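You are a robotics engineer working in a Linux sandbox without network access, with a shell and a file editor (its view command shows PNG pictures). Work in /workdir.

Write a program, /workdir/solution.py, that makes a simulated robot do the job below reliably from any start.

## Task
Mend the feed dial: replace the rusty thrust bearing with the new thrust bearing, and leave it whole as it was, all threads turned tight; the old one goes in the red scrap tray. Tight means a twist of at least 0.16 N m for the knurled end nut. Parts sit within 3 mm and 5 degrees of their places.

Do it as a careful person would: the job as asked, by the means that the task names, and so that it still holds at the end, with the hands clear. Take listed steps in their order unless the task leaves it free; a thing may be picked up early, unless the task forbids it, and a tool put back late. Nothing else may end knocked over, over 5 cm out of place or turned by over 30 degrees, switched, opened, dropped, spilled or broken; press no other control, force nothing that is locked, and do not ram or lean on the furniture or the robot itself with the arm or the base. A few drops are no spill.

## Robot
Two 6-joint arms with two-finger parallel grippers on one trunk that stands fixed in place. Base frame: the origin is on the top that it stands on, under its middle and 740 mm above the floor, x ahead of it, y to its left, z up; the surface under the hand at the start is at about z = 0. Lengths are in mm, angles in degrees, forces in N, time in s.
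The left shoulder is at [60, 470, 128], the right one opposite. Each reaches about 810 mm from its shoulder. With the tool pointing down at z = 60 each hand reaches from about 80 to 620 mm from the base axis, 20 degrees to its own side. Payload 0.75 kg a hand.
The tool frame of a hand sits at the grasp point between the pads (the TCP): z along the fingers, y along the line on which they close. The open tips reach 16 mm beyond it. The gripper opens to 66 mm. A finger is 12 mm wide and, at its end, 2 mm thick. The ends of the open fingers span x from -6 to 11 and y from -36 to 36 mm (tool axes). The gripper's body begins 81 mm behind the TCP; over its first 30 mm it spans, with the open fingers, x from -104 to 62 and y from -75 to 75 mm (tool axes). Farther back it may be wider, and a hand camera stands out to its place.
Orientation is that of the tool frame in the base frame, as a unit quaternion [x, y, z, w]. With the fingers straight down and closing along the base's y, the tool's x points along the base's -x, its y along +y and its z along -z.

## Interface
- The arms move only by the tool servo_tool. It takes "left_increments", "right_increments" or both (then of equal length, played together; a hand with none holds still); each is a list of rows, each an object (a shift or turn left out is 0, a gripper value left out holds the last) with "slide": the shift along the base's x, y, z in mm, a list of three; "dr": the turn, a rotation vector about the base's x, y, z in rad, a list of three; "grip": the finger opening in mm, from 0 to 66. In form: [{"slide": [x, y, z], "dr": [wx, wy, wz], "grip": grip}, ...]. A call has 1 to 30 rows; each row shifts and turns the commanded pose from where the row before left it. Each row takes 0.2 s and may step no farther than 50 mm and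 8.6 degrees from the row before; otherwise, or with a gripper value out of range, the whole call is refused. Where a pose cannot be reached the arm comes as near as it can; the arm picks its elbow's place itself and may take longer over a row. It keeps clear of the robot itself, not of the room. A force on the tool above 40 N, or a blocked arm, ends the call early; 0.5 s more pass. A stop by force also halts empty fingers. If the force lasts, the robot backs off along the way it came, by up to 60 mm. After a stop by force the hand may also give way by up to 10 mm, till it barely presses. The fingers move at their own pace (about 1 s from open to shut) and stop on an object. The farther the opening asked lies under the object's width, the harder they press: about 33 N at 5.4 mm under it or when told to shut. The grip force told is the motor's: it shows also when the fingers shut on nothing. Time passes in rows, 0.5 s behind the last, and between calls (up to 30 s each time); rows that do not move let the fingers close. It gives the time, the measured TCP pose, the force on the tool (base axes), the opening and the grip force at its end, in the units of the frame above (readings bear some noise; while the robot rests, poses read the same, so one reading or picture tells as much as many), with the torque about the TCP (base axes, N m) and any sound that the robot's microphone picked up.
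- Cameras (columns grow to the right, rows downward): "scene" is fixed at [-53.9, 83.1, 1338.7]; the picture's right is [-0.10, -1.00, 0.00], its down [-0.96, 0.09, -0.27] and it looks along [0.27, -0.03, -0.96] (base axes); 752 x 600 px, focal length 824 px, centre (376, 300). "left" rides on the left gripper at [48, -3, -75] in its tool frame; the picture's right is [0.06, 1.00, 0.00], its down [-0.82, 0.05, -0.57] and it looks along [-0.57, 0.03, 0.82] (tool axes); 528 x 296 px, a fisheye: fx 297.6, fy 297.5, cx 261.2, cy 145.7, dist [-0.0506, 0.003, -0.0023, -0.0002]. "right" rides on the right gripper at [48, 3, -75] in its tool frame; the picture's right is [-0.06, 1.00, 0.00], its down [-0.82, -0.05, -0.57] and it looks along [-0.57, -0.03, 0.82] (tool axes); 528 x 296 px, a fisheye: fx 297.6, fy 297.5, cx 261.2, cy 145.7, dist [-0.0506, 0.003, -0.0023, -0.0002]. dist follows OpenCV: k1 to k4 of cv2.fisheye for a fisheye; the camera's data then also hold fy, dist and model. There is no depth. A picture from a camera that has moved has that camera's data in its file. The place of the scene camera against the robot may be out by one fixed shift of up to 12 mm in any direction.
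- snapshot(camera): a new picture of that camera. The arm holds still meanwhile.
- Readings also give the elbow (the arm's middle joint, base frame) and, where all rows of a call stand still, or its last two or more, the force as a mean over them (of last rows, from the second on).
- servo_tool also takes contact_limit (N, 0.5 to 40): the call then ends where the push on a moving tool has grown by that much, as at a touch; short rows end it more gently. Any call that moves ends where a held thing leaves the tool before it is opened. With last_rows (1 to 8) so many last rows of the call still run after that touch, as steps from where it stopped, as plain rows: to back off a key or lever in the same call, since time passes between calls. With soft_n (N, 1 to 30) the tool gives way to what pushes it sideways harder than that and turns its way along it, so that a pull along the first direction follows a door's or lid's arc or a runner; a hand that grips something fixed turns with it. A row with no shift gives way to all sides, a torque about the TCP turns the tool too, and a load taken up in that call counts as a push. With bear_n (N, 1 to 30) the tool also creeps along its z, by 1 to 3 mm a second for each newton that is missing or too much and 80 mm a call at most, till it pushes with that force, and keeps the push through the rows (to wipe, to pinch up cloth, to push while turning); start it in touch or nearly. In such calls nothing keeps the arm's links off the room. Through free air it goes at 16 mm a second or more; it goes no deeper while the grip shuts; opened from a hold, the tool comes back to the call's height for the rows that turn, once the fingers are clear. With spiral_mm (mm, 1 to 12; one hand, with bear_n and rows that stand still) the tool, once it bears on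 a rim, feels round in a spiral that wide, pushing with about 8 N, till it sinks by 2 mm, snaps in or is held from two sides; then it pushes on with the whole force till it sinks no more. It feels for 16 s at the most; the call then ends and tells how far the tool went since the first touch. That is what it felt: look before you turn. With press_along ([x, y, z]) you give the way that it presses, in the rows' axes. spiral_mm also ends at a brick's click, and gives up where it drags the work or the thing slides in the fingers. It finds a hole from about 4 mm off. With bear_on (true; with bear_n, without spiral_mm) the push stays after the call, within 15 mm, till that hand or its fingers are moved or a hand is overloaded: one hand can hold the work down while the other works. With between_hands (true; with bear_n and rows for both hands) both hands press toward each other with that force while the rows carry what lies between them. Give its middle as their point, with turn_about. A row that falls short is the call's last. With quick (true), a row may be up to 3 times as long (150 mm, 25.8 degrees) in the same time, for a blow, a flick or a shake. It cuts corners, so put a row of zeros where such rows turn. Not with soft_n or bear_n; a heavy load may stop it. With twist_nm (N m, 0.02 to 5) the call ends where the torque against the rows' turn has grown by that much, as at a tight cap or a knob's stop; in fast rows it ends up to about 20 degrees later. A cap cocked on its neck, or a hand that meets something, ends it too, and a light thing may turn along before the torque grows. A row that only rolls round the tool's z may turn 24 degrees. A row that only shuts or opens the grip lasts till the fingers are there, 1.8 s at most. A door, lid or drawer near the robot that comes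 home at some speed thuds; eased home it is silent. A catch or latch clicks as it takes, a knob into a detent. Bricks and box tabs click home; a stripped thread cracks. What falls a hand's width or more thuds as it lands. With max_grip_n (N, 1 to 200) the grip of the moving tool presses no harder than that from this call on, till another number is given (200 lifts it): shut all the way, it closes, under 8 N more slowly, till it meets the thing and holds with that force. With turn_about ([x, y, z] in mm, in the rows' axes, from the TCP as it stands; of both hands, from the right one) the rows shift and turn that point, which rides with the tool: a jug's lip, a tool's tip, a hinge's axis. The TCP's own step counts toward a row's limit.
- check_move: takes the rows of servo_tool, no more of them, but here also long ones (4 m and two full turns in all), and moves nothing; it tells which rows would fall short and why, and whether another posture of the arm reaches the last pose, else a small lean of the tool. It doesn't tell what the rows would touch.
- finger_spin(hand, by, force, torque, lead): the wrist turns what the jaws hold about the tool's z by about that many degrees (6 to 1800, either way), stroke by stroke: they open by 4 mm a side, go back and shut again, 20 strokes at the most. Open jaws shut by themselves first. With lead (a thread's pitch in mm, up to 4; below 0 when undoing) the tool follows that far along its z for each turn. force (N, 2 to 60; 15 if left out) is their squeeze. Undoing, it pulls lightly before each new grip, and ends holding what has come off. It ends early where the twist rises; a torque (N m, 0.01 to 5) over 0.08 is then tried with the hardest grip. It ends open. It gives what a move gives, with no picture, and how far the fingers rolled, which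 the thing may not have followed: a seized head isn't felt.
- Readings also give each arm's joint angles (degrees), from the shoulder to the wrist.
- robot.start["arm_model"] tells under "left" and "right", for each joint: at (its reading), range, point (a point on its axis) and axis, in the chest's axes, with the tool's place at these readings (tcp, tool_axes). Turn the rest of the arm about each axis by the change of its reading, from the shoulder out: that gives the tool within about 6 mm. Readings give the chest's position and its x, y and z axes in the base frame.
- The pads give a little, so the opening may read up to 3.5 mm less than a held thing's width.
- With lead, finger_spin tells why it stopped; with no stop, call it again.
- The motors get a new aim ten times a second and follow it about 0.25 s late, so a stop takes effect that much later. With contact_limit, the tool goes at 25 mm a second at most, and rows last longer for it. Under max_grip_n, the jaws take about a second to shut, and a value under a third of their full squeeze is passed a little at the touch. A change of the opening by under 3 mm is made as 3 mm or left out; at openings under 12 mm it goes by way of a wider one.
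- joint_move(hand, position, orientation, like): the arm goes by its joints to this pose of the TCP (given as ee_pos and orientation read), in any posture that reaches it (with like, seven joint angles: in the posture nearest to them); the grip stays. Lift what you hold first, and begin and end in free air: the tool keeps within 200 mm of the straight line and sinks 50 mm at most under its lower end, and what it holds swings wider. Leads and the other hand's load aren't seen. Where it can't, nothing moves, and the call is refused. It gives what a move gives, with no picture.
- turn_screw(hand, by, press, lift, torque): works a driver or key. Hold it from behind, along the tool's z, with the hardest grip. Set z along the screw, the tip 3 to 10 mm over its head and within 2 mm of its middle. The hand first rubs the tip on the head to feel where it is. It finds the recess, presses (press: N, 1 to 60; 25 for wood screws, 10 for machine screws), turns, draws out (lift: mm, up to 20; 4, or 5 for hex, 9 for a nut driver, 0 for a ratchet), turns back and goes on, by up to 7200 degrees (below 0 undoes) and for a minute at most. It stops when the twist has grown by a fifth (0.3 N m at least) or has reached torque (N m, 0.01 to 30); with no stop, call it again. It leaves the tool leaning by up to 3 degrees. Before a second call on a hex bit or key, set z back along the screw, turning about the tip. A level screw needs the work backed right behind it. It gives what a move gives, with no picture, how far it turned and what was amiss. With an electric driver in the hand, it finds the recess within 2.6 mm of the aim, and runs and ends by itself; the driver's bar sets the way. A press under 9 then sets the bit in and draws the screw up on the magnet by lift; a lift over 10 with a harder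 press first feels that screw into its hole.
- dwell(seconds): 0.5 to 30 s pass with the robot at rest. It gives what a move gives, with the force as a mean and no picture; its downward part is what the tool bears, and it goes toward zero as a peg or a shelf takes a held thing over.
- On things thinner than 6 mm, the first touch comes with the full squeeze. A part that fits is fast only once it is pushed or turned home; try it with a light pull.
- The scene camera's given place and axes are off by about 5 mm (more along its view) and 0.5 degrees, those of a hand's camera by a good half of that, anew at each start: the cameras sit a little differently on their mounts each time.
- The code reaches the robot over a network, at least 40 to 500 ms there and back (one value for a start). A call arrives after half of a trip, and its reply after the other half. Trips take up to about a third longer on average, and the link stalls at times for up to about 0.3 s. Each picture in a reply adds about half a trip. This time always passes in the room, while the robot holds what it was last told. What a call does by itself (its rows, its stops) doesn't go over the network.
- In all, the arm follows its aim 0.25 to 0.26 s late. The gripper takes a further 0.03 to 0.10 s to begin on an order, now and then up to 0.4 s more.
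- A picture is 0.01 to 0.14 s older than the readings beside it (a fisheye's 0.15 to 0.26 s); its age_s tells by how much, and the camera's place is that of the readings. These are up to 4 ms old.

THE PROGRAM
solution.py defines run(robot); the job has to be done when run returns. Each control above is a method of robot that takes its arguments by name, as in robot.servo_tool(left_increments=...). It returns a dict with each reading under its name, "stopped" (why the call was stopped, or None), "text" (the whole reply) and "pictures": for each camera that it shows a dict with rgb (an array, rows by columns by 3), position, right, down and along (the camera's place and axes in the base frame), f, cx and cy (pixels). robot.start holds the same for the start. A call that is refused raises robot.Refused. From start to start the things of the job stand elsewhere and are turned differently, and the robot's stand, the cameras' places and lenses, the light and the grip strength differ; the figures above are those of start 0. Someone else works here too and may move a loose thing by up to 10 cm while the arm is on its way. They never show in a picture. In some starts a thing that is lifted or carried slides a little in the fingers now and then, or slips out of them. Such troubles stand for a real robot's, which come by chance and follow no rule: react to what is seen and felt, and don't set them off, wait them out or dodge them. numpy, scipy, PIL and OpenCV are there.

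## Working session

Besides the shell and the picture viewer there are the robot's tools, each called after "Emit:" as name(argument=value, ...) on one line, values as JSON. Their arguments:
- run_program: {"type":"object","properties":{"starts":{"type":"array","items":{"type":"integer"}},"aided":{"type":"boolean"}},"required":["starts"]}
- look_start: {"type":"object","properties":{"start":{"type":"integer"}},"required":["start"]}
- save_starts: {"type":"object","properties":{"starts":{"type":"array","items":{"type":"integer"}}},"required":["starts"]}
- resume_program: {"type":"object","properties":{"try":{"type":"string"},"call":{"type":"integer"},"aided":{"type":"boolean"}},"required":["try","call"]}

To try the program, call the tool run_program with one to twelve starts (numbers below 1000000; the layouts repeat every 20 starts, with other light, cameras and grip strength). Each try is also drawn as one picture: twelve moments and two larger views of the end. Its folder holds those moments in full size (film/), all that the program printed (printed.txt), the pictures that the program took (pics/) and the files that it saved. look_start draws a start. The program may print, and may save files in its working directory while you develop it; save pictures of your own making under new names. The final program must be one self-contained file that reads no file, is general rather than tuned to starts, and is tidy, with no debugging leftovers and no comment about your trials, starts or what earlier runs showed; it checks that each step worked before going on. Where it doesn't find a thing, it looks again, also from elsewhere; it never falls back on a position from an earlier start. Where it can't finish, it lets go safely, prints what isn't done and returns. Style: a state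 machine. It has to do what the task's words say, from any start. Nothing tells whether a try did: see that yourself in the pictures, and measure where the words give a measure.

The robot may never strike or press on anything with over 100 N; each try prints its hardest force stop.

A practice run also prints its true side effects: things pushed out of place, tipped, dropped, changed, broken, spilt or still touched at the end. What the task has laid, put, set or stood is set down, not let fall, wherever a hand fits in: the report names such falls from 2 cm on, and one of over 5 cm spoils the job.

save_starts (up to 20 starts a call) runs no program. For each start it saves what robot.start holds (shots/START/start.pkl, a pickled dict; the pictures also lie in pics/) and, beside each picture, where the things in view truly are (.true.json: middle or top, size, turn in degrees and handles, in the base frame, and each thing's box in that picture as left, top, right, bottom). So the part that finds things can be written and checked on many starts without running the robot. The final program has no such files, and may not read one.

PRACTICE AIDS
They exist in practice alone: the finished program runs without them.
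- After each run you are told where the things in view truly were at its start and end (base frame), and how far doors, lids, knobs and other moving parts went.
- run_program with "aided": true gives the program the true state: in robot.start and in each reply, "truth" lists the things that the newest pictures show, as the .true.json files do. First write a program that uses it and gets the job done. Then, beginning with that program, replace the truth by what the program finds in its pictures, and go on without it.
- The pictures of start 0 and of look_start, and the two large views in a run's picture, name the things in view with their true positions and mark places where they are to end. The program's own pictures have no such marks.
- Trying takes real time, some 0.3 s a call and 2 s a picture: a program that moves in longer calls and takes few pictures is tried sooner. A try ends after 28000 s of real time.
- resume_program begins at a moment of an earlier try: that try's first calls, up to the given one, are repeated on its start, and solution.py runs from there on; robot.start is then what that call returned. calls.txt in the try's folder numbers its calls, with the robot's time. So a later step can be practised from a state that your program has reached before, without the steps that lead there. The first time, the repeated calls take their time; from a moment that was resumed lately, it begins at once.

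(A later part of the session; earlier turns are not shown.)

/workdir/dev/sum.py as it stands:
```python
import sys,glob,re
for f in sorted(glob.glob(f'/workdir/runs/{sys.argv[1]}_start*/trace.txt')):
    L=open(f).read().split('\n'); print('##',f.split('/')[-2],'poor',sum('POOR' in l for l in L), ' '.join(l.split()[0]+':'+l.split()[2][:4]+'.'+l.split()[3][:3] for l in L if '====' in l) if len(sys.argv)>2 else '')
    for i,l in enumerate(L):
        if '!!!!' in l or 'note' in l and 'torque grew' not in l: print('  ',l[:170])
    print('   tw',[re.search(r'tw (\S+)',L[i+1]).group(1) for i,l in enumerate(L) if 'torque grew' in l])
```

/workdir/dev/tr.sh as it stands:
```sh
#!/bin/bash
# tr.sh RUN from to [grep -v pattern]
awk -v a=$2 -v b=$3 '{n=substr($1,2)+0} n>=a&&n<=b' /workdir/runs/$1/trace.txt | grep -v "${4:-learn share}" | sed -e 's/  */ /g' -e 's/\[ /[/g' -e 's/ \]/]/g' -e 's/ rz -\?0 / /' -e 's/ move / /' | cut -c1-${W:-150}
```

View /workdir/start0/pics/000_scene.png

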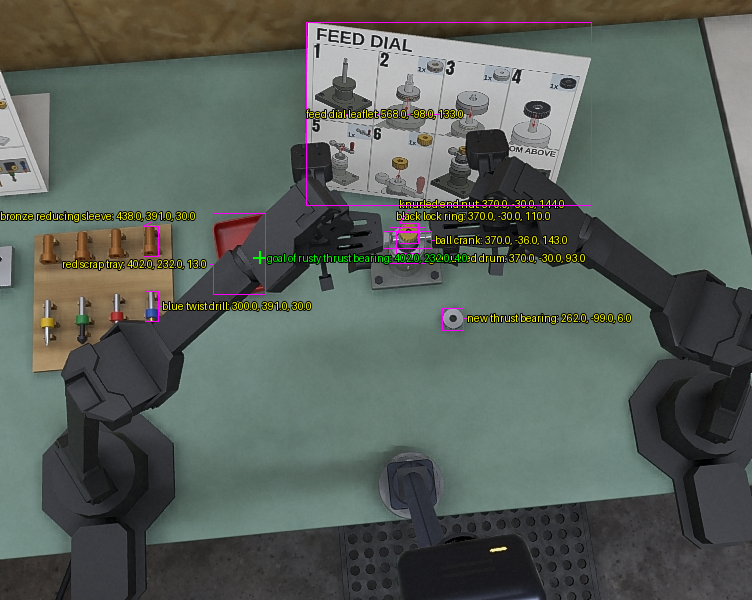

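```bash
cd /workdir; ls runs | tail -20; python dev/sum.py 015 x | cut -c1-400; W=170 dev/tr.sh 015_start9 15 130
```

```text
011_start0
011_start1
011_start10
011_start13
011_start15
011_start17
011_start3
011_start5
011_start8
011_start9
012_start1
013_start1
013_start4
014_start4
015_start0
015_start10
015_start15
015_start17
015_start18
015_start9
## 015_start0 poor 7 #0:SURV.Non #12:RECO.Non #12:SURV.Non #24:SEAR.Non #27:UNSC.end #131:PARK.end #143:PULL.cra #162:PARK.cra #172:PULL.loc #193:PARK.loc #204:PULL.dru #227:PARK.dru #238:PULL.rus #262:PARK.rus #273:PICK.rus #303:SCRA.rus #314:PICK.new #332:PUT_.new #359:RECO.new #362:PUT_.new #401:PICK.dru #417:PUT_.dru #447:PICK.loc #460:PUT_.loc #461:RECO.loc #462:PUT_.loc #494:PICK.cra #512:PU
   #12    note None ['right hand out of reach, approached as far as the arm can: row 20 (row 20: the arm is stretched; short by 5.0 mm and 4.0 degrees)']
   #12 !!!! Setback('the right arm was stopped on its way')
   #359 !!!! Setback('the new bearing does not go down the spindle')
   #461    note None ['right hand out of reach, approached as far as the arm can: row 20 (row 20: the arm is stretched; short by 9.0 mm and 5.0 degrees)']
   #461 !!!! Setback('the right arm was stopped on its way')
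   tw ['0.16']
## 015_start10 poor 14 #0:SURV.Non #14:SEAR.Non #17:UNSC.end #118:RECO.end #120:UNSC.end #123:RECO.end #125:UNSC.end #128:RECO.end #130:UNSC.end #133:RECO.end #135:UNSC.end #138:RECO.end #141:UNSC.end #144:RECO.end #147:UNSC.end #150:RECO.end #153:UNSC.end #156:RECO.end #158:UNSC.end
   #107    note stopped in row 7 (right hand): the held thing left the tool; the commanded pose is now the measured one ['stopped in row 7 (right hand): the held thing left 
   #114    note stopped in row 2 (right hand): the arm was blocked (hand on something outside); the commanded pose is now the measured one ['stops so far: 1', 'stopped in ro
   #115    note None ['stops so far: 1']
   #116    note None ['stops so far: 1']
   #117    note None ['stops so far: 1']
   #118    note None ['heard: thud', 'stops so far: 1']
   #118 !!!! Setback('the fingers did not close on the nut')
   #119    note None ['stops so far: 1']
   #120    note None ['stops so far: 1']
   #121    note None ['stops so far: 1']
   #122    note None ['stops so far: 1']
   #123 !!!! Setback('the end nut is not seen on the spindle')
   #124    note None ['stops so far: 1']
   #125    note None ['stops so far: 1']
   #126    note None ['stops so far: 1']
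   #127    note None ['stops so far: 1']
   #128 !!!! Setback('the end nut is not seen on the spindle')
   #129    note None ['stops so far: 1']
   #130    note None ['stops so far: 1']
   #131    note None ['stops so far: 1']
   #132    note None ['stops so far: 1']
   #133 !!!! Setback('the end nut is not seen on the spindle')
   #134    note None ['stops so far: 1']
   #135    note None ['stops so far: 1']
   #136    note None ['stops so far: 1']
   #137    note None ['stops so far: 1']
   #138 !!!! Setback('the end nut is not seen on the spindle')
   #139    note None ['stops so far: 1']
   #140    note None ['stops so far: 1']
   #141    note None ['stops so far: 1']
   #142    note None ['stops so far: 1']
   #143    note None ['stops so far: 1']
   #144 !!!! Setback('the end nut is not seen on the spindle')
   #145    note None ['stops so far: 1']
   #146    note None ['stops so far: 1']
   #147    note None ['stops so far: 1']
   #148    note None ['stops so far: 1']
   #149    note None ['stops so far: 1']
   #150 !!!! Setback('the end nut is not seen on the spindle')
   #151    note None ['stops so far: 1']
   #152    note None ['stops so far: 1']
   #153    note None ['stops so far: 1']
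   #154    note None ['stops so far: 1']
   #155    note None ['stops so far: 1']
   #156 !!!! Setback('the end nut is not seen on the spindle')
   #157    note None ['stops so far: 1']
   #158    note None ['stops so far: 1']
   tw []
## 015_start15 poor 5 #0:SURV.Non #14:SEAR.Non #17:UNSC.end #113:RECO.end #114:UNSC.end #156:RECO.end #157:UNSC.end #205:RECO.end #207:UNSC.end #210:RECO.end #213:UNSC.end #216:RECO.end #218:UNSC.end #221:RECO.end #224:UNSC.end #227:RECO.end #229:UNSC.end #232:RECO.end #234:UNSC.end
   #108    note stopped in row 7 (left hand): the held thing left the tool; the commanded pose is now the measured one ['stopped in row 7 (left hand): the held thing left th
   #113 !!!! Setback('the fingers did not close on the end nut')
   #151    note stopped in row 8 (left hand): the held thing left the tool; the commanded pose is now the measured one ['stopped in row 8 (left hand): the held thing left th
   #156 !!!! Setback('the fingers did not close on the end nut')
   #183    note stopped in row 8 (left hand): the held thing left the tool; the commanded pose is now the measured one ['stopped in row 8 (left hand): the held thing left th
   #201    note stopped in row 2 (left hand): the arm was blocked (hand on something outside); the commanded pose is now the measured one ['stops so far: 1', 'stopped in row
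   #202    note None ['stops so far: 1']
   #203    note None ['stops so far: 1']
   #204    note stopped in row 2 (left hand): the arm was blocked (hand on something outside); the commanded pose is now the measured one ['stops so far: 2', 'stopped in row
   #205    note None ['stops so far: 2']
   #205 !!!! Setback('the fingers did not close on the nut')
   #206    note None ['stops so far: 2']
   #207    note None ['stops so far: 2']
   #208    note None ['stops so far: 2']
   #209    note None ['stops so far: 2']
   #210 !!!! Setback('the end nut is not seen on the spindle')
   #211    note None ['stops so far: 2']
   #212    note None ['stops so far: 2']
   #213    note None ['stops so far: 2']
   #214    note None ['stops so far: 2']
   #215    note None ['stops so far: 2']
   #216 !!!! Setback('the end nut is not seen on the spindle')
   #217    note None ['stops so far: 2']
   #218    note None ['stops so far: 2']
   #219    note None ['stops so far: 2']
   #220    note None ['stops so far: 2']
   #221 !!!! Setback('the end nut is not seen on the spindle')
   #222    note None ['stops so far: 2']
   #223    note None ['stops so far: 2']
   #224    note None ['stops so far: 2']
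   #225    note None ['stops so far: 2']
   #226    note None ['stops so far: 2']
   #227 !!!! Setback('the end nut is not seen on the spindle')
   #228    note None ['stops so far: 2']
   #229    note None ['stops so far: 2']
   #230    note None ['stops so far: 2']
   #231    note None ['stops so far: 2']
   #232 !!!! Setback('the end nut is not seen on the spindle')
   #233    note None ['stops so far: 2']
   #234    note None ['stops so far: 2']
   tw []
## 015_start17 poor 3 #0:SURV.Non #14:SEAR.Non #17:UNSC.end #100:PARK.end #111:PULL.cra #130:PARK.cra #140:PULL.loc #159:PARK.loc #170:PULL.dru #197:PARK.dru #208:PULL.rus #231:PARK.rus #252:PICK.rus #282:SCRA.rus #293:PICK.new #316:PUT_.new #354:PICK.dru #376:PUT_.dru #401:RECO.dru #403:PUT_.dru #446:PICK.loc #458:PUT_.loc #495:PICK.cra #507:PUT_.cra #541:PICK.end #553:PUT_.end #569:TIGH.Non #635
   #401 !!!! Setback('the drum does not go down the spindle')
   tw ['0.19']
## 015_start18 poor 1 #0:SURV.Non #17:RECO.Non #17:SURV.Non #32:RECO.Non #32:SURV.Non #47:RECO.Non #47:SURV.Non #64:SEAR.Non #70:UNSC.end #153:PARK.end #164:PULL.cra #178:PARK.cra #188:PULL.loc #210:PARK.loc #223:PULL.dru #247:PARK.dru #261:PULL.rus #285:PARK.rus #296:PICK.rus #320:SCRA.rus #330:PICK.new #342:PARK.new #343:RECO.new #344:PARK.new #357:PICK.new #372:PUT_.new #411:PICK.dru #423:PUT_.
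   #17    note None ['right hand out of reach, approached as far as the arm can: row 20 (row 20: the arm is stretched; short by 5.0 mm and 4.0 degrees)']
   #17 !!!! Setback('the right arm was stopped on its way')
   #32    note None ['right hand out of reach, approached as far as the arm can: row 20 (row 20: the arm is stretched; short by 5.0 mm and 4.0 degrees)']
   #32 !!!! Setback('the right arm was stopped on its way')
   #47    note None ['right hand out of reach, approached as far as the arm can: row 20 (row 20: the arm is stretched; short by 4.0 mm and 4.0 degrees)']
   #47 !!!! Setback('the right arm was stopped on its way')
   #343    note None ['left hand out of reach, approached as far as the arm can: row 26 (row 26: the arm is stretched; short by 5.0 mm and 4.0 degrees)']
   #343 !!!! Setback('the left arm was stopped on its way')
   tw ['0.27']
## 015_start9 poor 23 #0:SURV.Non #17:SEAR.Non #20:UNSC.end #119:RECO.end #120:UNSC.end #123:RECO.end #126:UNSC.end #129:RECO.end #131:UNSC.end #134:RECO.end #136:UNSC.end #139:RECO.end #141:UNSC.end #144:RECO.end #146:UNSC.end #149:RECO.end #151:UNSC.end #154:RECO.end #156:UNSC.end
   #110    note stopped in row 7 (right hand): the held thing left the tool; the commanded pose is now the measured one ['stopped in row 7 (right hand): the held thing left 
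   #119 !!!! Setback('the fingers did not close on the nut')
   #120    note stopped in row 5 (right hand): the held thing left the tool; the commanded pose is now the measured one ['stopped in row 5 (right hand): the held thing left 
   #123 !!!! Setback('the end nut is not seen on the spindle')
   #129 !!!! Setback('the end nut is not seen on the spindle')
   #134 !!!! Setback('the end nut is not seen on the spindle')
   #139 !!!! Setback('the end nut is not seen on the spindle')
   #144 !!!! Setback('the end nut is not seen on the spindle')
   #149 !!!! Setback('the end nut is not seen on the spindle')
   #154 !!!! Setback('the end nut is not seen on the spindle')
   tw []
#15 r travel 15 [-137.5 -13.9 -1.1] rz -99 -> [273.5 -95.1 214.1] yaw 35 lean 3.5 F [8.9, 14.7, 5.2] tw -0.01 w 66.0 
#16 r travel 1 [2.1 0.1 -4.] -> [273.4 -94.1 210.9] yaw 35 lean 0.3 F [7.3, 13.6, 5.1] tw 0.02 w 66.0 
#17 on dial crank True z 115.7 yaw -0.0 ([370.0, -36.0, 143.0], -90.0, 0)
#17 calibrated right dial [363.87 -30.97 -0.] mount 0.98 ([370.0, -30.0, 144.0], -90.0, 0)
#17 ==== SEARCH None t 33.8
#18 r travel 13 [-41.2 -341.6 110.9] rz 4 -> [230.7 -429.9 328.1] yaw 40 lean 1.4 F [1.1, -0.2, -4.7] tw 0.11 w 66.0 
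#19 r travel 1 [-0.3 -0.3 -10.5] -> [230. -430.6 321.9] yaw 40 lean 0.5 F [5.3, 0.8, 7.0] tw -0.05 w 66.0 
#20 find new bearing True [588.53 -178.98 0.] ([298.0, -83.0, 6.0], 66.0, 0)
#20 ==== UNSCREW end nut t 38.6
#21 r travel 14 [93.9 349.5 -118.8] rz 15 -> [323.6 -88.8 197.6] yaw 55 lean 1.8 F [-7.1, -11.3, -5.2] tw -0.04 w 66.0 
#22 r travel 1 [-0.5 -1.6 23.2] -> [323.1 -88.6 208.2] yaw 56 lean 0.5 F [1.4, 2.9, -5.3] tw 0.06 w 66.0 
#23 POOR BASE 0.54 n 288 [0.6 -0.28 0.27 -0.01 -0.08 -0.08]
#23 on dial crank True z 115.9 yaw 0.3 ([370.0, -36.0, 143.0], -90.0, 0)
#23 on dial end nut True z 134.7 yaw -0.0 ([370.0, -30.0, 144.0], -90.0, 0)
#24 r grip approach 1 [0 0 0] -> [322.8 -88.1 210.2] yaw 56 lean 0.2 F [5.9, 8.8, 0.3] tw 0.01 w 38.0 
#25 r travel 4 [36.2 49.9 -16.9] rz -1 -> [358.2 -39.2 202.3] yaw 55 lean 0.1 F [-10.4, -14.9, -8.3] tw -0.05 w 38.0 
#26 r travel 2 [6. 9.2 -19.4] -> [364.1 -30.7 186.8] yaw 55 lean 0.6 F [0.3, 0.5, 4.4] tw -0.03 w 38.0 
#27 r settle 2 [-1. -1.1 -5.9] -> [363.5 -31.7 177.6] yaw 55 lean 0.9 F [-12.4, -17.3, -6.3] tw 0.02 w 38.0 
#28 r settle 2 [-0.7 -0.6 16.5] -> [363.5 -31. 180.] yaw 56 lean 0.1 F [14.4, 21.9, 6.6] tw 0.03 w 38.0 
#29 r settle 2 [0.7 1.1 -7.6] -> [363.6 -31.2 185.2] yaw 55 lean 0.3 F [-11.2, -16.8, -7.1] tw -0.06 w 38.0 
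#30 r settle 2 [0. 0.2 -2.] -> [363.6 -31. 184.9] yaw 55 lean 0.3 F [2.6, 6.1, 4.4] tw -0.04 w 38.0 
#31 r creep 4 [-0.7 -0.9 -5.3] -> [364.1 -31.6 166.6] yaw 55 lean 0.4 F [15.6, 21.8, 5.5] tw -0.05 w 38.0 
#32 r creep 3 [-0.5 0.7 -8.9] -> [364.2 -31.3 158.2] yaw 55 lean 0.3 F [15.2, 20.8, 6.4] tw -0.06 w 38.0 
#33 r settle 2 [-0.5 0.3 -0.4] -> [364.1 -31.7 156.8] yaw 55 lean 0.2 F [15.3, 21.2, 4.3] tw -0.06 w 38.0 
#34 r settle 2 [-0.2 0.9 3.4] -> [363.7 -31.6 158.6] yaw 55 lean 0.1 F [4.7, 6.8, -2.0] tw 0.04 w 38.0 
#35 r settle 2 [0.5 1.4 -0.6] -> [364.2 -30.3 159.] yaw 55 lean 0.4 F [1.9, 4.6, -1.5] tw -0.03 w 38.0 
#36 r settle 2 [-1.1 -1.3 -1.1] -> [363.2 -30. 158.8] yaw 55 lean 0.3 F [8.2, 10.1, -0.9] tw -0.04 w 38.0 
#37 r settle 2 [0.3 -0.7 -0.9] -> [362.2 -30.7 160.8] yaw 55 lean 0.2 F [1.4, 1.5, -0.7] tw -0.01 w 38.0 
#38 r settle 2 [1.2 -0. -17.4] -> [362.5 -30.5 154.9] yaw 55 lean 0.2 F [0.1, 0.1, 2.9] tw -0.02 w 38.0 
#39 r grip take_nut 1 [0 0 0] -> [362.5 -30.5 154.9] yaw 55 lean 0.2 F [-5.0, -5.7, -0.1] tw 0.01 w 35.0 
#41 r roll take_nut 7 [0. 0. 0.] rz -150 -> [362.9 -31.4 146.7] yaw -94 lean 2.2 F [-3.3, -4.8, 0.8] tw -0.02 w 35.0 
#42 on dial end nut True z 134.1 yaw 0.0 ([370.0, -30.0, 144.0], -90.0, 0)
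#43 r settle 2 [-0.7 0. 20.6] -> [361.5 -29.9 153.3] yaw -94 lean 0.9 F [13.6, 21.1, 4.5] tw 0.01 w 35.0 
#44 r settle 2 [1.2 -1.3 3.1] -> [361.7 -30. 157.6] yaw -94 lean 0.0 F [11.8, 18.1, 2.8] tw 0.08 w 35.0 
#45 r settle 2 [1.1 -1.1 -0.4] -> [362.1 -31.3 157.7] yaw -94 lean 0.2 F [14.3, 21.5, 5.0] tw 0.05 w 35.0 
#46 r settle 2 [0.8 -0.1 -0.4] -> [363.1 -32.1 157.8] yaw -94 lean 0.2 F [8.0, 12.0, 0.8] tw 0.06 w 35.0 
#47 r grip take_nut 1 [0 0 0] -> [362.6 -31.8 157.8] yaw -94 lean 0.2 F [8.0, 12.2, 1.4] tw 0.01 w 26.9 
#48 r roll unscrew 20 [-0.1 -0.1 1.] rz 299 -> [362.4 -31.8 158.9] yaw -155 lean 1.0 F [-10.5, -16.2, -19.2] tw 0.04 w 26.9 
#49 r grip take_nut 1 [0 0 0] -> [362.4 -31.9 162.3] yaw -155 lean 1.0 F [-3.4, -4.5, -5.1] tw 0.03 w 34.9 
#50 r roll take_nut 13 [0. 0. 0.] rz -299 -> [364.9 -32.7 163.] yaw -94 lean 0.8 F [-5.1, -5.6, -5.7] tw -0.01 w 34.9 
#51 on dial end nut True z 135.2 yaw -0.0 ([370.0, -30.0, 145.0], -148.0, 0)
#52 r settle 2 [-2.1 2.3 -17.] -> [363.1 -31.1 157.9] yaw -95 lean 0.1 F [-0.5, -3.6, 2.0] tw -0.00 w 34.9 
#53 r grip take_nut 1 [0 0 0] -> [362.6 -31.2 157.5] yaw -95 lean 0.2 F [4.9, 5.7, 8.6] tw -0.01 w 26.9 
#54 r roll unscrew 20 [-0. -0. 1.] rz 299 -> [363. -31.4 158.] yaw -155 lean 1.1 F [-4.3, -7.6, -1.1] tw 0.06 w 26.8 
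#55 r grip take_nut 1 [0 0 0] -> [362.7 -31.7 157.9] yaw -155 lean 1.1 F [-9.6, -14.1, -4.2] tw 0.02 w 35.8 
#56 r roll take_nut 13 [0. 0. 0.] rz -299 -> [363.1 -31.8 151.7] yaw -94 lean 0.7 F [-4.8, -8.5, -3.5] tw 0.01 w 35.8 
#57 on dial end nut True z 135.5 yaw -0.0 ([370.0, -30.0, 146.0], 152.0, 0)
#58 r settle 2 [0. 1. 20.6] -> [364. -30.1 161.2] yaw -94 lean 0.2 F [1.3, 3.0, -6.2] tw -0.00 w 35.8 
#59 r settle 2 [-1.7 -2.5 -4.9] -> [361.7 -32. 159.5] yaw -94 lean 0.1 F [13.9, 21.5, 5.4] tw -0.03 w 35.8 
#60 r settle 2 [0.9 0.2 -0.8] -> [361.7 -32.1 159.4] yaw -94 lean 0.1 F [6.2, 8.9, -0.9] tw 0.01 w 35.8 
#61 r settle 2 [1.3 0.8 -13.1] -> [362.5 -31. 159.5] yaw -94 lean 0.3 F [-2.0, -1.7, 1.4] tw -0.01 w 35.8 
#62 r grip take_nut 1 [0 0 0] -> [362.7 -31. 159.5] yaw -94 lean 0.2 F [-0.8, -0.9, 3.5] tw 0.01 w 26.9 
#63 r roll unscrew 20 [-0. -0.1 1.] rz 299 -> [363. -31.2 159.8] yaw -154 lean 1.0 F [2.3, 3.4, 3.4] tw 0.08 w 26.8 
#64 r grip take_nut 1 [0 0 0] -> [362.4 -32.1 160.7] yaw -154 lean 1.0 F [-10.5, -16.9, -6.4] tw 0.02 w 35.8 
#65 r roll take_nut 13 [0. 0. 0.] rz -300 -> [362.9 -32.2 156.4] yaw -94 lean 0.1 F [-0.7, -0.9, -1.8] tw -0.02 w 35.8 
#66 on dial end nut True z 136.5 yaw -0.0 ([370.0, -30.0, 147.0], 94.0, 0)
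#67 r settle 2 [0. 1.1 5.4] -> [362.5 -32. 159.7] yaw -95 lean 0.2 F [-3.6, -6.4, -4.4] tw -0.04 w 35.8 
#68 r grip take_nut 1 [0 0 0] -> [362.6 -31.8 161.4] yaw -95 lean 0.1 F [-10.2, -15.0, -2.7] tw -0.02 w 26.6 
#69 r roll unscrew 20 [-0.1 -0.1 1.] rz 299 -> [362.7 -31.8 162.3] yaw -155 lean 1.0 F [-10.1, -15.7, -5.8] tw 0.01 w 26.4 
#70 r grip take_nut 1 [0 0 0] -> [362.9 -31.6 164.5] yaw -155 lean 1.1 F [-8.7, -13.3, -6.2] tw -0.00 w 35.4 
#71 r roll take_nut 13 [0. 0. 0.] rz -299 -> [363.2 -31. 166.3] yaw -94 lean 0.4 F [-7.9, -13.3, -4.5] tw -0.01 w 35.4 
#72 on dial end nut True z 137.0 yaw 0.0 ([370.0, -30.0, 148.0], 37.0, 0)
#73 r settle 2 [-1.2 -1.5 4.6] -> [362. -31.3 159.3] yaw -94 lean 0.2 F [14.6, 22.0, 4.5] tw -0.05 w 35.4 
#74 r settle 2 [0.6 -0.5 0.5] -> [361.7 -31.6 159.2] yaw -94 lean 0.2 F [14.4, 20.7, 3.6] tw -0.01 w 35.4 
#75 r settle 2 [0.8 -0.2 0.6] -> [362.1 -31.4 160.2] yaw -94 lean 0.2 F [12.5, 17.4, 2.7] tw 0.04 w 35.4 
#76 r grip take_nut 1 [0 0 0] -> [362.8 -31.6 160.3] yaw -94 lean 0.4 F [6.9, 9.7, -0.1] tw 0.03 w 26.4 
#77 r roll unscrew 20 [-0.1 -0.1 1.] rz 299 -> [363.1 -31.7 161.4] yaw -155 lean 1.3 F [0.6, 0.1, -8.2] tw 0.07 w 26.4 
#78 r grip take_nut 1 [0 0 0] -> [363.6 -32.1 161.4] yaw -154 lean 1.1 F [1.3, 1.4, -5.1] tw -0.01 w 35.3 
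#79 r roll take_nut 13 [0. 0. 0.] rz -299 -> [363.1 -32.9 168.3] yaw -94 lean 0.9 F [-6.1, -8.7, -5.5] tw 0.01 w 35.3 
#80 on dial end nut True z 139.3 yaw -0.0 ([370.0, -30.0, 149.0], -21.0, 0)
#81 r settle 2 [0.6 1.8 -14.7] -> [365. -32.8 160.4] yaw -95 lean 0.3 F [-11.3, -15.4, -6.5] tw -0.00 w 35.3 
#82 r settle 2 [-2.5 -0.3 11.2] rz 1 -> [362.9 -32. 158.2] yaw -95 lean 0.6 F [14.5, 21.5, 4.9] tw -0.00 w 35.3 
#83 r settle 2 [-0.7 0.5 3.4] -> [361.2 -30.3 160.8] yaw -94 lean 0.4 F [12.0, 17.9, 2.7] tw 0.04 w 35.3 
#84 r settle 2 [2.1 -1.3 3.9] -> [363.5 -30.7 164.4] yaw -94 lean 0.4 F [0.0, -0.6, -5.5] tw -0.06 w 35.3 
#85 r settle 2 [-1.3 -0.8 -4.3] -> [362.3 -30.9 163.3] yaw -94 lean 0.2 F [5.9, 8.8, -0.3] tw 0.02 w 35.3 
#86 r settle 2 [0.4 -0.7 -0.8] -> [361.6 -32.2 161.1] yaw -94 lean 0.1 F [14.5, 20.2, 5.7] tw 0.02 w 35.3 
#87 r grip take_nut 1 [0 0 0] -> [362.4 -32.3 160.4] yaw -94 lean 0.2 F [15.0, 21.2, 4.5] tw 0.02 w 26.4 
#88 r roll unscrew 20 [-0.1 -0.1 1.] rz 299 -> [362.6 -32. 161.8] yaw -155 lean 1.1 F [-7.3, -11.4, -15.0] tw 0.03 w 26.3 
#89 r grip take_nut 1 [0 0 0] -> [362.1 -32.3 162.6] yaw -154 lean 1.1 F [-0.9, -2.6, -5.5] tw -0.00 w 35.3 
#90 r roll take_nut 13 [0. 0. 0.] rz -299 -> [362.3 -32.8 171.2] yaw -94 lean 0.8 F [-5.5, -8.6, -3.9] tw -0.00 w 35.3 
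#91 on dial end nut True z 138.9 yaw -0.0 ([370.0, -30.0, 150.0], -79.0, 0)
#92 r settle 2 [0.6 1.8 -19.9] -> [362.2 -33.3 155.9] yaw -94 lean 0.6 F [-6.6, -10.6, -2.2] tw -0.00 w 35.3 
#93 r settle 2 [0.6 1.4 7.5] -> [363. -32. 161.4] yaw -94 lean 0.3 F [-9.7, -14.8, -6.4] tw 0.02 w 35.3 
#94 r grip take_nut 1 [0 0 0] -> [362.7 -31.7 162.4] yaw -94 lean 0.3 F [6.1, 8.5, 8.4] tw -0.02 w 26.2 
#95 r roll unscrew 20 [-0. -0.1 1.] rz 299 -> [363. -31.5 163.1] yaw -155 lean 1.3 F [-12.5, -18.1, -3.5] tw 0.04 w 26.3 
#96 r grip take_nut 1 [0 0 0] -> [363.1 -31.5 163.2] yaw -154 lean 1.4 F [-7.8, -12.2, -4.1] tw 0.06 w 35.3 
#97 r roll take_nut 13 [0. 0. 0.] rz -300 -> [363.2 -30.1 163.2] yaw -94 lean 0.5 F [-4.0, -6.9, -2.1] tw 0.02 w 35.3 
#98 on dial end nut True z 139.6 yaw -0.0 ([370.0, -30.0, 151.0], -140.0, 0)
#99 r settle 2 [-0.3 -2.6 9.4] -> [362.8 -31.3 162.2] yaw -94 lean 0.3 F [14.4, 22.4, 6.1] tw 0.01 w 35.3 
#100 r grip take_nut 1 [0 0 0] -> [362.6 -31.4 162.2] yaw -94 lean 0.4 F [13.5, 18.7, 4.6] tw -0.03 w 26.3 
#101 r roll unscrew 20 [-0.1 -0.1 1.] rz 299 -> [362.8 -32.4 172.] yaw -155 lean 0.7 F [4.7, 6.3, 3.3] tw -0.00 w 26.3 
#102 r grip take_nut 1 [0 0 0] -> [362.9 -32.3 172.] yaw -155 lean 0.8 F [5.6, 7.4, 2.1] tw 0.01 w 35.3 
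#103 r roll take_nut 13 [0. 0. 0.] rz -299 -> [362.9 -33.3 171.2] yaw -94 lean 0.5 F [-7.2, -9.6, -5.5] tw -0.03 w 35.3 
#104 on dial end nut True z 139.8 yaw -0.0 ([370.0, -30.0, 151.0], 160.0, 0)
#105 r settle 2 [-0.4 2.2 -18.7] -> [362.9 -31.3 159.1] yaw -94 lean 0.3 F [-3.8, -6.8, -0.8] tw -0.00 w 35.3 
#106 r settle 2 [0. -1.4 17.9] -> [362.8 -32.2 159.9] yaw -94 lean 0.5 F [8.7, 11.8, -0.6] tw -0.02 w 35.3 
#107 r settle 2 [0.5 1. 2.4] -> [363.3 -31.1 163.4] yaw -94 lean 0.1 F [1.1, 0.6, -5.8] tw -0.03 w 35.3 
#108 r settle 2 [-1.2 -1.8 -3.1] -> [362.8 -32. 162.] yaw -94 lean 0.2 F [5.9, 8.5, -2.0] tw -0.01 w 35.3 
#109 r grip take_nut 1 [0 0 0] -> [362.5 -32.1 162.] yaw -94 lean 0.2 F [5.8, 8.8, -0.1] tw -0.02 w 26.3 
#110 note stopped in row 7 (right hand): the held thing left the tool; the commanded pose is now the measured one ['stopped in row 7 (right hand): the held thing left the
#110 r roll unscrew 20 [-0.1 -0.1 1.] rz 299 -> [343.9 -21.8 162.3] yaw -4 lean 1.3 F [-1.8, -2.1, -0.8] tw -0.02 w 0.0 
#111 r grip take_nut 1 [0 0 0] -> [342.8 -21.3 162.4] yaw -4 lean 1.2 F [4.7, 8.1, 3.1] tw 0.02 w 35.0 
#113 r roll take_nut 4 [0. 0. 0.] rz -88 -> [329.9 -11.3 155.7] yaw -89 lean 0.7 F [-2.5, 3.4, 2.7] tw -0.24 w 35.0 
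#114 on dial end nut True z 140.7 yaw -0.0 ([370.0, -30.0, 151.0], 167.0, 2)
#115 r settle 2 [26.9 -17.6 14.] -> [372.9 -42. 164.] yaw -93 lean 0.7 F [-8.6, -12.0, -6.1] tw -0.03 w 35.0 
#116 r settle 2 [-8.9 9.9 -0.1] rz 4 -> [361.3 -31.1 167.5] yaw -89 lean 0.1 F [-7.6, -11.8, -2.4] tw 0.02 w 35.0 
#117 r settle 2 [1.6 -2.6 -5.7] -> [361.3 -31.2 163.2] yaw -88 lean 0.1 F [3.7, 5.4, 5.2] tw 0.02 w 35.0 
#118 r settle 2 [1.4 -0.8 0.4] -> [363. -32.2 163.] yaw -89 lean 0.2 F [-8.3, -10.9, -3.1] tw -0.05 w 35.0 
#119 r grip take_nut 1 [0 0 0] -> [363. -31.5 161.] yaw -89 lean 0.2 F [5.5, 7.9, 5.4] tw 0.01 w 7.0 
#119 !!!! Setback('the fingers did not close on the nut')
#119 ==== RECOVER end nut t 195.8
#120 note stopped in row 5 (right hand): the held thing left the tool; the commanded pose is now the measured one ['stopped in row 5 (right hand): the held thing left the
#120 r creep 5 [0.6 1. 7.3] -> [363.8 -31.9 166.7] yaw -88 lean 1.3 F [7.6, 11.7, 4.5] tw 0.02 w 0.0 
#120 ==== UNSCREW end nut t 197.9
#121 r travel 22 [-40.8 -58.3 46.5] rz 144 -> [325.3 -88.3 212.1] yaw 55 lean 3.1 F [11.2, 16.5, 5.4] tw -0.03 w 0.0 
#122 r travel 1 [-2.5 -1.1 -1.8] -> [323.1 -90.1 211.1] yaw 55 lean 0.1 F [10.2, 15.0, 4.8] tw -0.03 w 0.0 
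#123 POOR BASE 0.53 n 222 [-0.58 -0.72 -0.56 -0.11 0.09 -0.02]
#123 POOR CRANK 0.00 n 0 [0. 0. 0. 0. 0. 0.]
#123 on dial crank False z 115.9 yaw 0.3 ([370.0, -36.0, 143.0], -90.0, 0)
#123 POOR NUT 0.41 n 17 [-0.32 -0.58 -3.73 -0.04 0.03 0.]
#123 on dial end nut False z 140.7 yaw 0.0 ([452.0, 30.0, 13.0], -73.0, 45)
#123 !!!! Setback('the end nut is not seen on the spindle')
#123 ==== RECOVER end nut t 203.9
#124 r creep 5 [0.1 0.1 -20.] -> [322.1 -90.9 190.7] yaw 56 lean 0.0 F [10.4, 15.6, 4.5] tw -0.01 w 0.0 
#125 r creep 4 [1.6 2.5 -23.4] -> [322.7 -89.5 179.5] yaw 56 lean 0.2 F [0.4, 0.6, 3.4] tw 0.04 w 0.0 
#126 r creep 1 [0.5 0.2 -1.5] -> [322.5 -89.7 177.8] yaw 56 lean 0.0 F [0.6, 1.8, 5.0] tw -0.00 w 0.0 
#126 ==== UNSCREW end nut t 208.6
#127 r travel 2 [1.7 -0.2 34.8] rz -1 -> [323.3 -88.6 208.] yaw 56 lean 0.3 F [-8.0, -10.8, -5.5] tw -0.03 w 0.0 
#128 r travel 1 [-0. -1. 2.] -> [323.5 -88.8 209.9] yaw 56 lean 0.2 F [-7.9, -12.2, -6.9] tw -0.04 w 0.0 
#129 POOR BASE 0.54 n 229 [-0.33 -0.88 -0.36 -0.13 0.06 -0.06]
#129 POOR CRANK 0.00 n 0 [0. 0. 0. 0. 0. 0.]
#129 on dial crank False z 115.9 yaw 0.3 ([370.0, -36.0, 143.0], -90.0, 0)
#129 POOR NUT 0.31 n 17 [-0.12 -0.08 -0.89 -0.01 0.01 0.01]
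#129 on dial end nut False z 140.7 yaw 0.0 ([452.0, 30.0, 13.0], -73.0, 45)
#129 !!!! Setback('the end nut is not seen on the spindle')
#129 ==== RECOVER end nut t 210.7
#130 r creep 5 [-1.1 -1.7 -11.9] -> [323.4 -89.1 190.7] yaw 55 lean 0.2 F [9.9, 15.6, 3.6] tw -0.00 w 0.0 
```

```bash
cd /workdir; W=170 dev/tr.sh 015_start15 88 205 'learn share\|settle\|stops so far: .\]$' | grep -v "grip take_nut\|travel\|POOR"; echo; W=170 dev/tr.sh 015_start10 85 118 'learn share\|settle\|stops so far: .\]$' | grep -v "travel\|POOR"
```

```text
#88 l roll take_nut 13 [0. 0. 0.] rz -299 -> [320.4 21.8 171.8] yaw 151 lean 0.6 F [-1.5, 3.9, -5.2] tw -0.00 w 35.5 
#89 on dial end nut True z 140.7 yaw -0.0 ([320.0, 20.0, 151.0], 74.0, 0)
#92 l roll unscrew 20 [-0. 0. 1.] rz 300 -> [318.5 14.8 159.2] yaw 89 lean 0.9 F [-3.3, 6.3, -8.9] tw 0.09 w 25.7 
#94 l roll take_nut 13 [0. 0. 0.] rz -300 -> [319. 19.6 158.6] yaw 151 lean 0.5 F [-4.0, 8.2, -3.2] tw -0.00 w 35.9 
#95 on dial end nut True z 140.4 yaw 0.0 ([320.0, 20.0, 151.0], 135.0, 0)
#99 l roll unscrew 20 [-0.1 0. 1.] rz 299 -> [319. 21. 171.4] yaw 90 lean 1.1 F [-4.2, 7.3, -6.5] tw 0.03 w 26.1 
#101 l roll take_nut 13 [0. 0. 0.] rz -300 -> [319.9 21.5 175.] yaw 151 lean 1.1 F [1.1, -2.4, 0.2] tw -0.04 w 35.5 
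#102 on dial end nut True z 140.2 yaw -0.0 ([320.0, 20.0, 151.0], 76.0, 0)
#108 note stopped in row 7 (left hand): the held thing left the tool; the commanded pose is now the measured one ['stopped in row 7 (left hand): the held thing left the t
#108 l roll unscrew 20 [-0.1 0. 1.] rz 299 -> [337.2 32.9 162.8] yaw -119 lean 0.3 F [4.2, -6.0, 3.0] tw -0.06 w 0.0 
#109 l creep 1 [0.3 -0.6 -0.6] -> [337. 32.9 165.2] yaw -119 lean 0.3 F [-9.1, 15.7, -4.9] tw 0.01 w 0.0 
#110 l creep 2 [0.2 0. 4.] -> [337. 33.3 167.9] yaw -119 lean 0.4 F [-8.0, 14.8, -4.9] tw 0.03 w 0.0 
#111 l creep 1 [0.2 -0.4 3.9] -> [337.1 32.8 172.9] yaw -119 lean 0.4 F [-9.0, 15.5, -6.3] tw -0.02 w 0.0 
#112 l grip seize 1 [0 0 0] -> [337.1 32.8 173.2] yaw -119 lean 0.3 F [-9.8, 15.1, -6.1] tw -0.00 w 0.0 
#113 l grip seize 1 [0 0 0] -> [337.1 32.8 173.2] yaw -119 lean 0.3 F [1.7, -1.4, 0.8] tw -0.02 w 43.7 
#113 !!!! Setback('the fingers did not close on the end nut')
#113 ==== RECOVER end nut t 191.7
#114 l creep 2 [-0. 0. 4.8] -> [337.3 32.3 177.6] yaw -119 lean 0.3 F [-8.2, 13.3, -5.2] tw -0.00 w 43.7 
#114 ==== UNSCREW end nut t 192.8
#117 on dial crank True z 114.7 yaw 0.2 ([320.0, 14.0, 143.0], -90.0, 0)
#117 on dial end nut True z 139.9 yaw 0.0 ([320.0, 20.0, 151.0], 41.0, 0)
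#118 l grip approach 1 [0 0 0] -> [284.1 81.8 212.4] yaw -60 lean 0.4 F [6.5, -11.6, 2.9] tw -0.03 w 37.4 
#123 l creep 4 [-0.5 0.6 -5.8] -> [321.4 21.6 173.6] yaw -60 lean 0.1 F [11.8, -20.6, 5.9] tw -0.01 w 37.4 
#124 l creep 3 [-2.8 -1.5 -10.7] -> [319.4 21. 162.] yaw -60 lean 0.0 F [11.9, -20.0, 4.1] tw -0.01 w 37.4 
#127 l roll take_nut 7 [0. 0. 0.] rz -150 -> [317.5 20.7 154.7] yaw 150 lean 2.2 F [-2.7, 3.0, 0.3] tw 0.01 w 34.7 
#128 on dial end nut True z 140.8 yaw 0.0 ([320.0, 20.0, 151.0], 41.0, 0)
#136 l roll unscrew 20 [-0. 0. 1.] rz 300 -> [318.9 20.8 165.] yaw 89 lean 0.7 F [-6.3, 11.2, -0.8] tw 0.02 w 26.5 
#138 l roll take_nut 13 [0. 0. 0.] rz -299 -> [318.6 19.7 163.8] yaw 151 lean 0.4 F [-7.2, 12.4, -3.3] tw -0.01 w 35.5 
#139 on dial end nut True z 140.7 yaw 0.0 ([320.0, 20.0, 151.0], -17.0, 0)
#142 l roll unscrew 20 [-0.1 0. 1.] rz 299 -> [317.7 21.1 176.1] yaw 90 lean 1.2 F [-9.1, 15.7, -6.5] tw 0.02 w 26.1 
#144 l roll take_nut 13 [0. 0. 0.] rz -299 -> [319. 21. 174.4] yaw 151 lean 1.1 F [-7.7, 11.0, -5.8] tw 0.03 w 35.5 
#145 on dial end nut True z 141.2 yaw -0.0 ([320.0, 20.0, 151.0], -93.0, 0)
#151 note stopped in row 8 (left hand): the held thing left the tool; the commanded pose is now the measured one ['stopped in row 8 (left hand): the held thing left the t
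#151 l roll unscrew 20 [-0.1 0. 1.] rz 299 -> [335.7 32.1 167.7] yaw -104 lean 1.4 F [2.3, -4.5, 2.3] tw -0.04 w 0.0 
#152 l creep 1 [0.4 -0.6 -0.6] -> [335.1 32.8 168.6] yaw -104 lean 1.1 F [-7.7, 12.8, -5.1] tw -0.01 w 0.0 
#153 l creep 2 [0.6 -0.7 4.] -> [335.7 32. 174.4] yaw -104 lean 1.2 F [-8.2, 15.5, -5.2] tw -0.00 w 0.0 
#154 l creep 1 [-0.6 1.2 14.] -> [336.2 30.9 179.4] yaw -104 lean 1.6 F [2.8, -6.2, 1.2] tw -0.06 w 0.0 
#155 l grip seize 1 [0 0 0] -> [336.2 30.7 179.4] yaw -104 lean 1.7 F [5.5, -10.2, 2.3] tw -0.03 w 0.0 
#156 l grip seize 1 [0 0 0] -> [336.1 30.6 179.4] yaw -104 lean 1.7 F [-1.8, 2.5, -3.6] tw -0.00 w 43.3 
#156 !!!! Setback('the fingers did not close on the end nut')
#156 ==== RECOVER end nut t 247.6
#157 l creep 1 [-0.2 0.4 -4.1] -> [336.2 30.2 177.3] yaw -104 lean 1.9 F [8.7, -14.3, 4.6] tw 0.01 w 43.3 
#157 ==== UNSCREW end nut t 248.4
#160 on dial crank True z 114.5 yaw 0.1 ([320.0, 14.0, 143.0], -90.0, 0)
#160 on dial end nut True z 140.2 yaw 0.0 ([320.0, 20.0, 151.0], -146.0, 0)
#161 l grip approach 1 [0 0 0] -> [283.1 81.6 210.4] yaw -60 lean 0.1 F [8.3, -15.6, 4.8] tw -0.05 w 38.2 
#165 l creep 4 [-0.4 -0.6 -15.] -> [320.1 21.1 171.3] yaw -60 lean 0.3 F [12.2, -21.4, 5.1] tw -0.03 w 38.2 
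#166 l creep 3 [-0.5 -0.4 -8.1] -> [318.5 21.3 163.3] yaw -60 lean 0.3 F [11.4, -20.2, 4.6] tw 0.01 w 38.2 
#171 l roll take_nut 7 [0. 0. 0.] rz -150 -> [318.2 22.3 154.7] yaw 150 lean 2.2 F [-3.8, 6.0, -1.3] tw 0.02 w 35.1 
#172 on dial end nut True z 140.7 yaw -0.0 ([320.0, 20.0, 151.0], -146.0, 0)
#176 l roll unscrew 20 [-0.1 0. 1.] rz 299 -> [318. 21.1 168.9] yaw 90 lean 0.8 F [2.4, -4.8, -1.8] tw -0.00 w 26.9 
#178 l roll take_nut 13 [0. 0. 0.] rz -299 -> [318.8 21.8 170.8] yaw 150 lean 0.9 F [-2.8, 4.1, -3.9] tw -0.02 w 35.1 
#179 on dial end nut True z 140.7 yaw -0.0 ([320.0, 20.0, 151.0], 155.0, 0)
#183 note stopped in row 8 (left hand): the held thing left the tool; the commanded pose is now the measured one ['stopped in row 8 (left hand): the held thing left the t
#183 l roll unscrew 20 [-0. 0. 1.] rz 300 -> [338.3 32.1 164.7] yaw -105 lean 0.4 F [-7.4, 13.4, -6.3] tw -0.03 w 0.0 
#186 l roll take_nut 5 [0. 0. 0.] rz -102 -> [351.7 38.6 156.6] yaw 156 lean 1.1 F [-4.7, 10.9, -6.1] tw -0.18 w 35.1 
#187 on dial end nut True z 140.9 yaw 0.0 ([320.0, 20.0, 151.0], 114.0, 0)
#195 l roll unscrew 20 [-0. 0. 1.] rz 300 -> [318.4 23.1 162.6] yaw 95 lean 0.8 F [3.6, 13.5, 1.7] tw -0.01 w 26.9 
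#197 l roll take_nut 13 [0. 0. 0.] rz -305 -> [283.7 -0.3 161.6] yaw 146 lean 1.5 F [-5.4, 10.7, -4.5] tw 0.05 w 35.1 
#198 on dial end nut True z 141.8 yaw -0.0 ([320.0, 20.0, 151.0], -102.0, 0)
#201 note stopped in row 2 (left hand): the arm was blocked (hand on something outside); the commanded pose is now the measured one ['stops so far: 1', 'stopped in row 2 
#202 note None ['stops so far: 1']
#203 note None ['stops so far: 1']
#204 note stopped in row 2 (left hand): the arm was blocked (hand on something outside); the commanded pose is now the measured one ['stops so far: 2', 'stopped in row 2 
#205 note None ['stops so far: 2']
#205 !!!! Setback('the fingers did not close on the nut')
#205 ==== RECOVER end nut t 309.2

#85 on dial end nut True z 139.5 yaw 0.0 ([320.0, -30.0, 149.0], -35.0, 0)
#86 r grip take_nut 1 [0 0 0] -> [322.1 -29. 163.2] yaw -90 lean 0.2 F [0.4, -1.3, -0.3] tw -0.00 w 26.9 
#87 r roll unscrew 20 [-0. 0. 1.] rz 300 -> [322. -29.1 164.1] yaw -151 lean 0.9 F [-1.0, -2.5, -3.1] tw 0.04 w 26.9 
#88 r grip take_nut 1 [0 0 0] -> [321.7 -29.4 164.2] yaw -151 lean 1.0 F [-7.2, -11.8, -4.5] tw 0.01 w 35.9 
#89 r roll take_nut 13 [0. 0. 0.] rz -300 -> [321.5 -29. 162.1] yaw -90 lean 0.6 F [-4.2, -9.0, -6.7] tw 0.03 w 35.9 
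#90 on dial end nut True z 140.3 yaw -0.0 ([320.0, -30.0, 150.0], -98.0, 0)
#91 r grip take_nut 1 [0 0 0] -> [321.9 -29.6 162.6] yaw -90 lean 0.6 F [-6.3, -13.3, -2.6] tw -0.05 w 26.9 
#92 r roll unscrew 20 [-0. 0. 1.] rz 300 -> [321.2 -29.5 163.4] yaw -151 lean 1.0 F [-0.3, -0.8, -3.1] tw 0.02 w 26.5 
#93 r grip take_nut 1 [0 0 0] -> [321.7 -29.2 166.1] yaw -150 lean 1.0 F [-5.8, -11.5, -6.7] tw 0.03 w 35.9 
#94 r roll take_nut 13 [0. 0. 0.] rz -300 -> [321.5 -28.8 163.1] yaw -90 lean 0.7 F [-2.0, -4.3, -5.7] tw -0.00 w 35.9 
#95 on dial end nut True z 141.0 yaw -0.0 ([320.0, -30.0, 151.0], -160.0, 0)
#96 r grip take_nut 1 [0 0 0] -> [321.9 -29.1 163.] yaw -90 lean 0.8 F [0.9, 1.9, -0.2] tw 0.01 w 26.5 
#97 r roll unscrew 20 [-0. 0. 1.] rz 300 -> [321.4 -29.1 169.3] yaw -151 lean 0.9 F [-7.8, -13.6, -6.2] tw 0.01 w 26.5 
#98 r grip take_nut 1 [0 0 0] -> [321.2 -29.2 169.6] yaw -150 lean 0.9 F [6.4, 11.1, 4.6] tw -0.00 w 35.5 
#99 r roll take_nut 13 [0. 0. 0.] rz -300 -> [321.2 -28.7 167.7] yaw -90 lean 0.5 F [-7.3, -10.7, -5.7] tw -0.00 w 35.5 
#100 on dial end nut True z 140.9 yaw -0.0 ([320.0, -30.0, 151.0], 138.0, 0)
#106 r grip take_nut 1 [0 0 0] -> [321.8 -29.1 162.3] yaw -90 lean 0.2 F [-3.0, -5.8, 0.0] tw 0.02 w 26.5 
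#107 note stopped in row 7 (right hand): the held thing left the tool; the commanded pose is now the measured one ['stopped in row 7 (right hand): the held thing left the
#107 r roll unscrew 20 [-0. 0. 1.] rz 300 -> [302.2 -17.1 162.] yaw -0 lean 1.2 F [6.4, 10.6, 5.1] tw -0.00 w 0.0 
#108 r grip take_nut 1 [0 0 0] -> [300.9 -15.7 160.8] yaw 0 lean 1.3 F [5.6, 11.3, 5.0] tw -0.01 w 35.1 
#110 r roll take_nut 4 [0. 0. 0.] rz -88 -> [291.9 -8.3 155.1] yaw -85 lean 0.7 F [1.8, 9.9, 3.8] tw -0.28 w 35.5 
#111 on dial end nut True z 141.0 yaw 0.0 ([320.0, -30.0, 151.0], 120.0, 0)
#114 note stopped in row 2 (right hand): the arm was blocked (hand on something outside); the commanded pose is now the measured one ['stops so far: 1', 'stopped in row 2
#115 note None ['stops so far: 1']
#116 note None ['stops so far: 1']
#117 note None ['stops so far: 1']
#118 note None ['heard: thud', 'stops so far: 1']
#118 r grip take_nut 1 [0 0 0] -> [357.1 -53.1 170.5] yaw -90 lean 1.6 F [2.4, 3.1, -1.0] tw -0.04 w 0.0 
#118 !!!! Setback('the fingers did not close on the nut')
#118 ==== RECOVER end nut t 229.3
```

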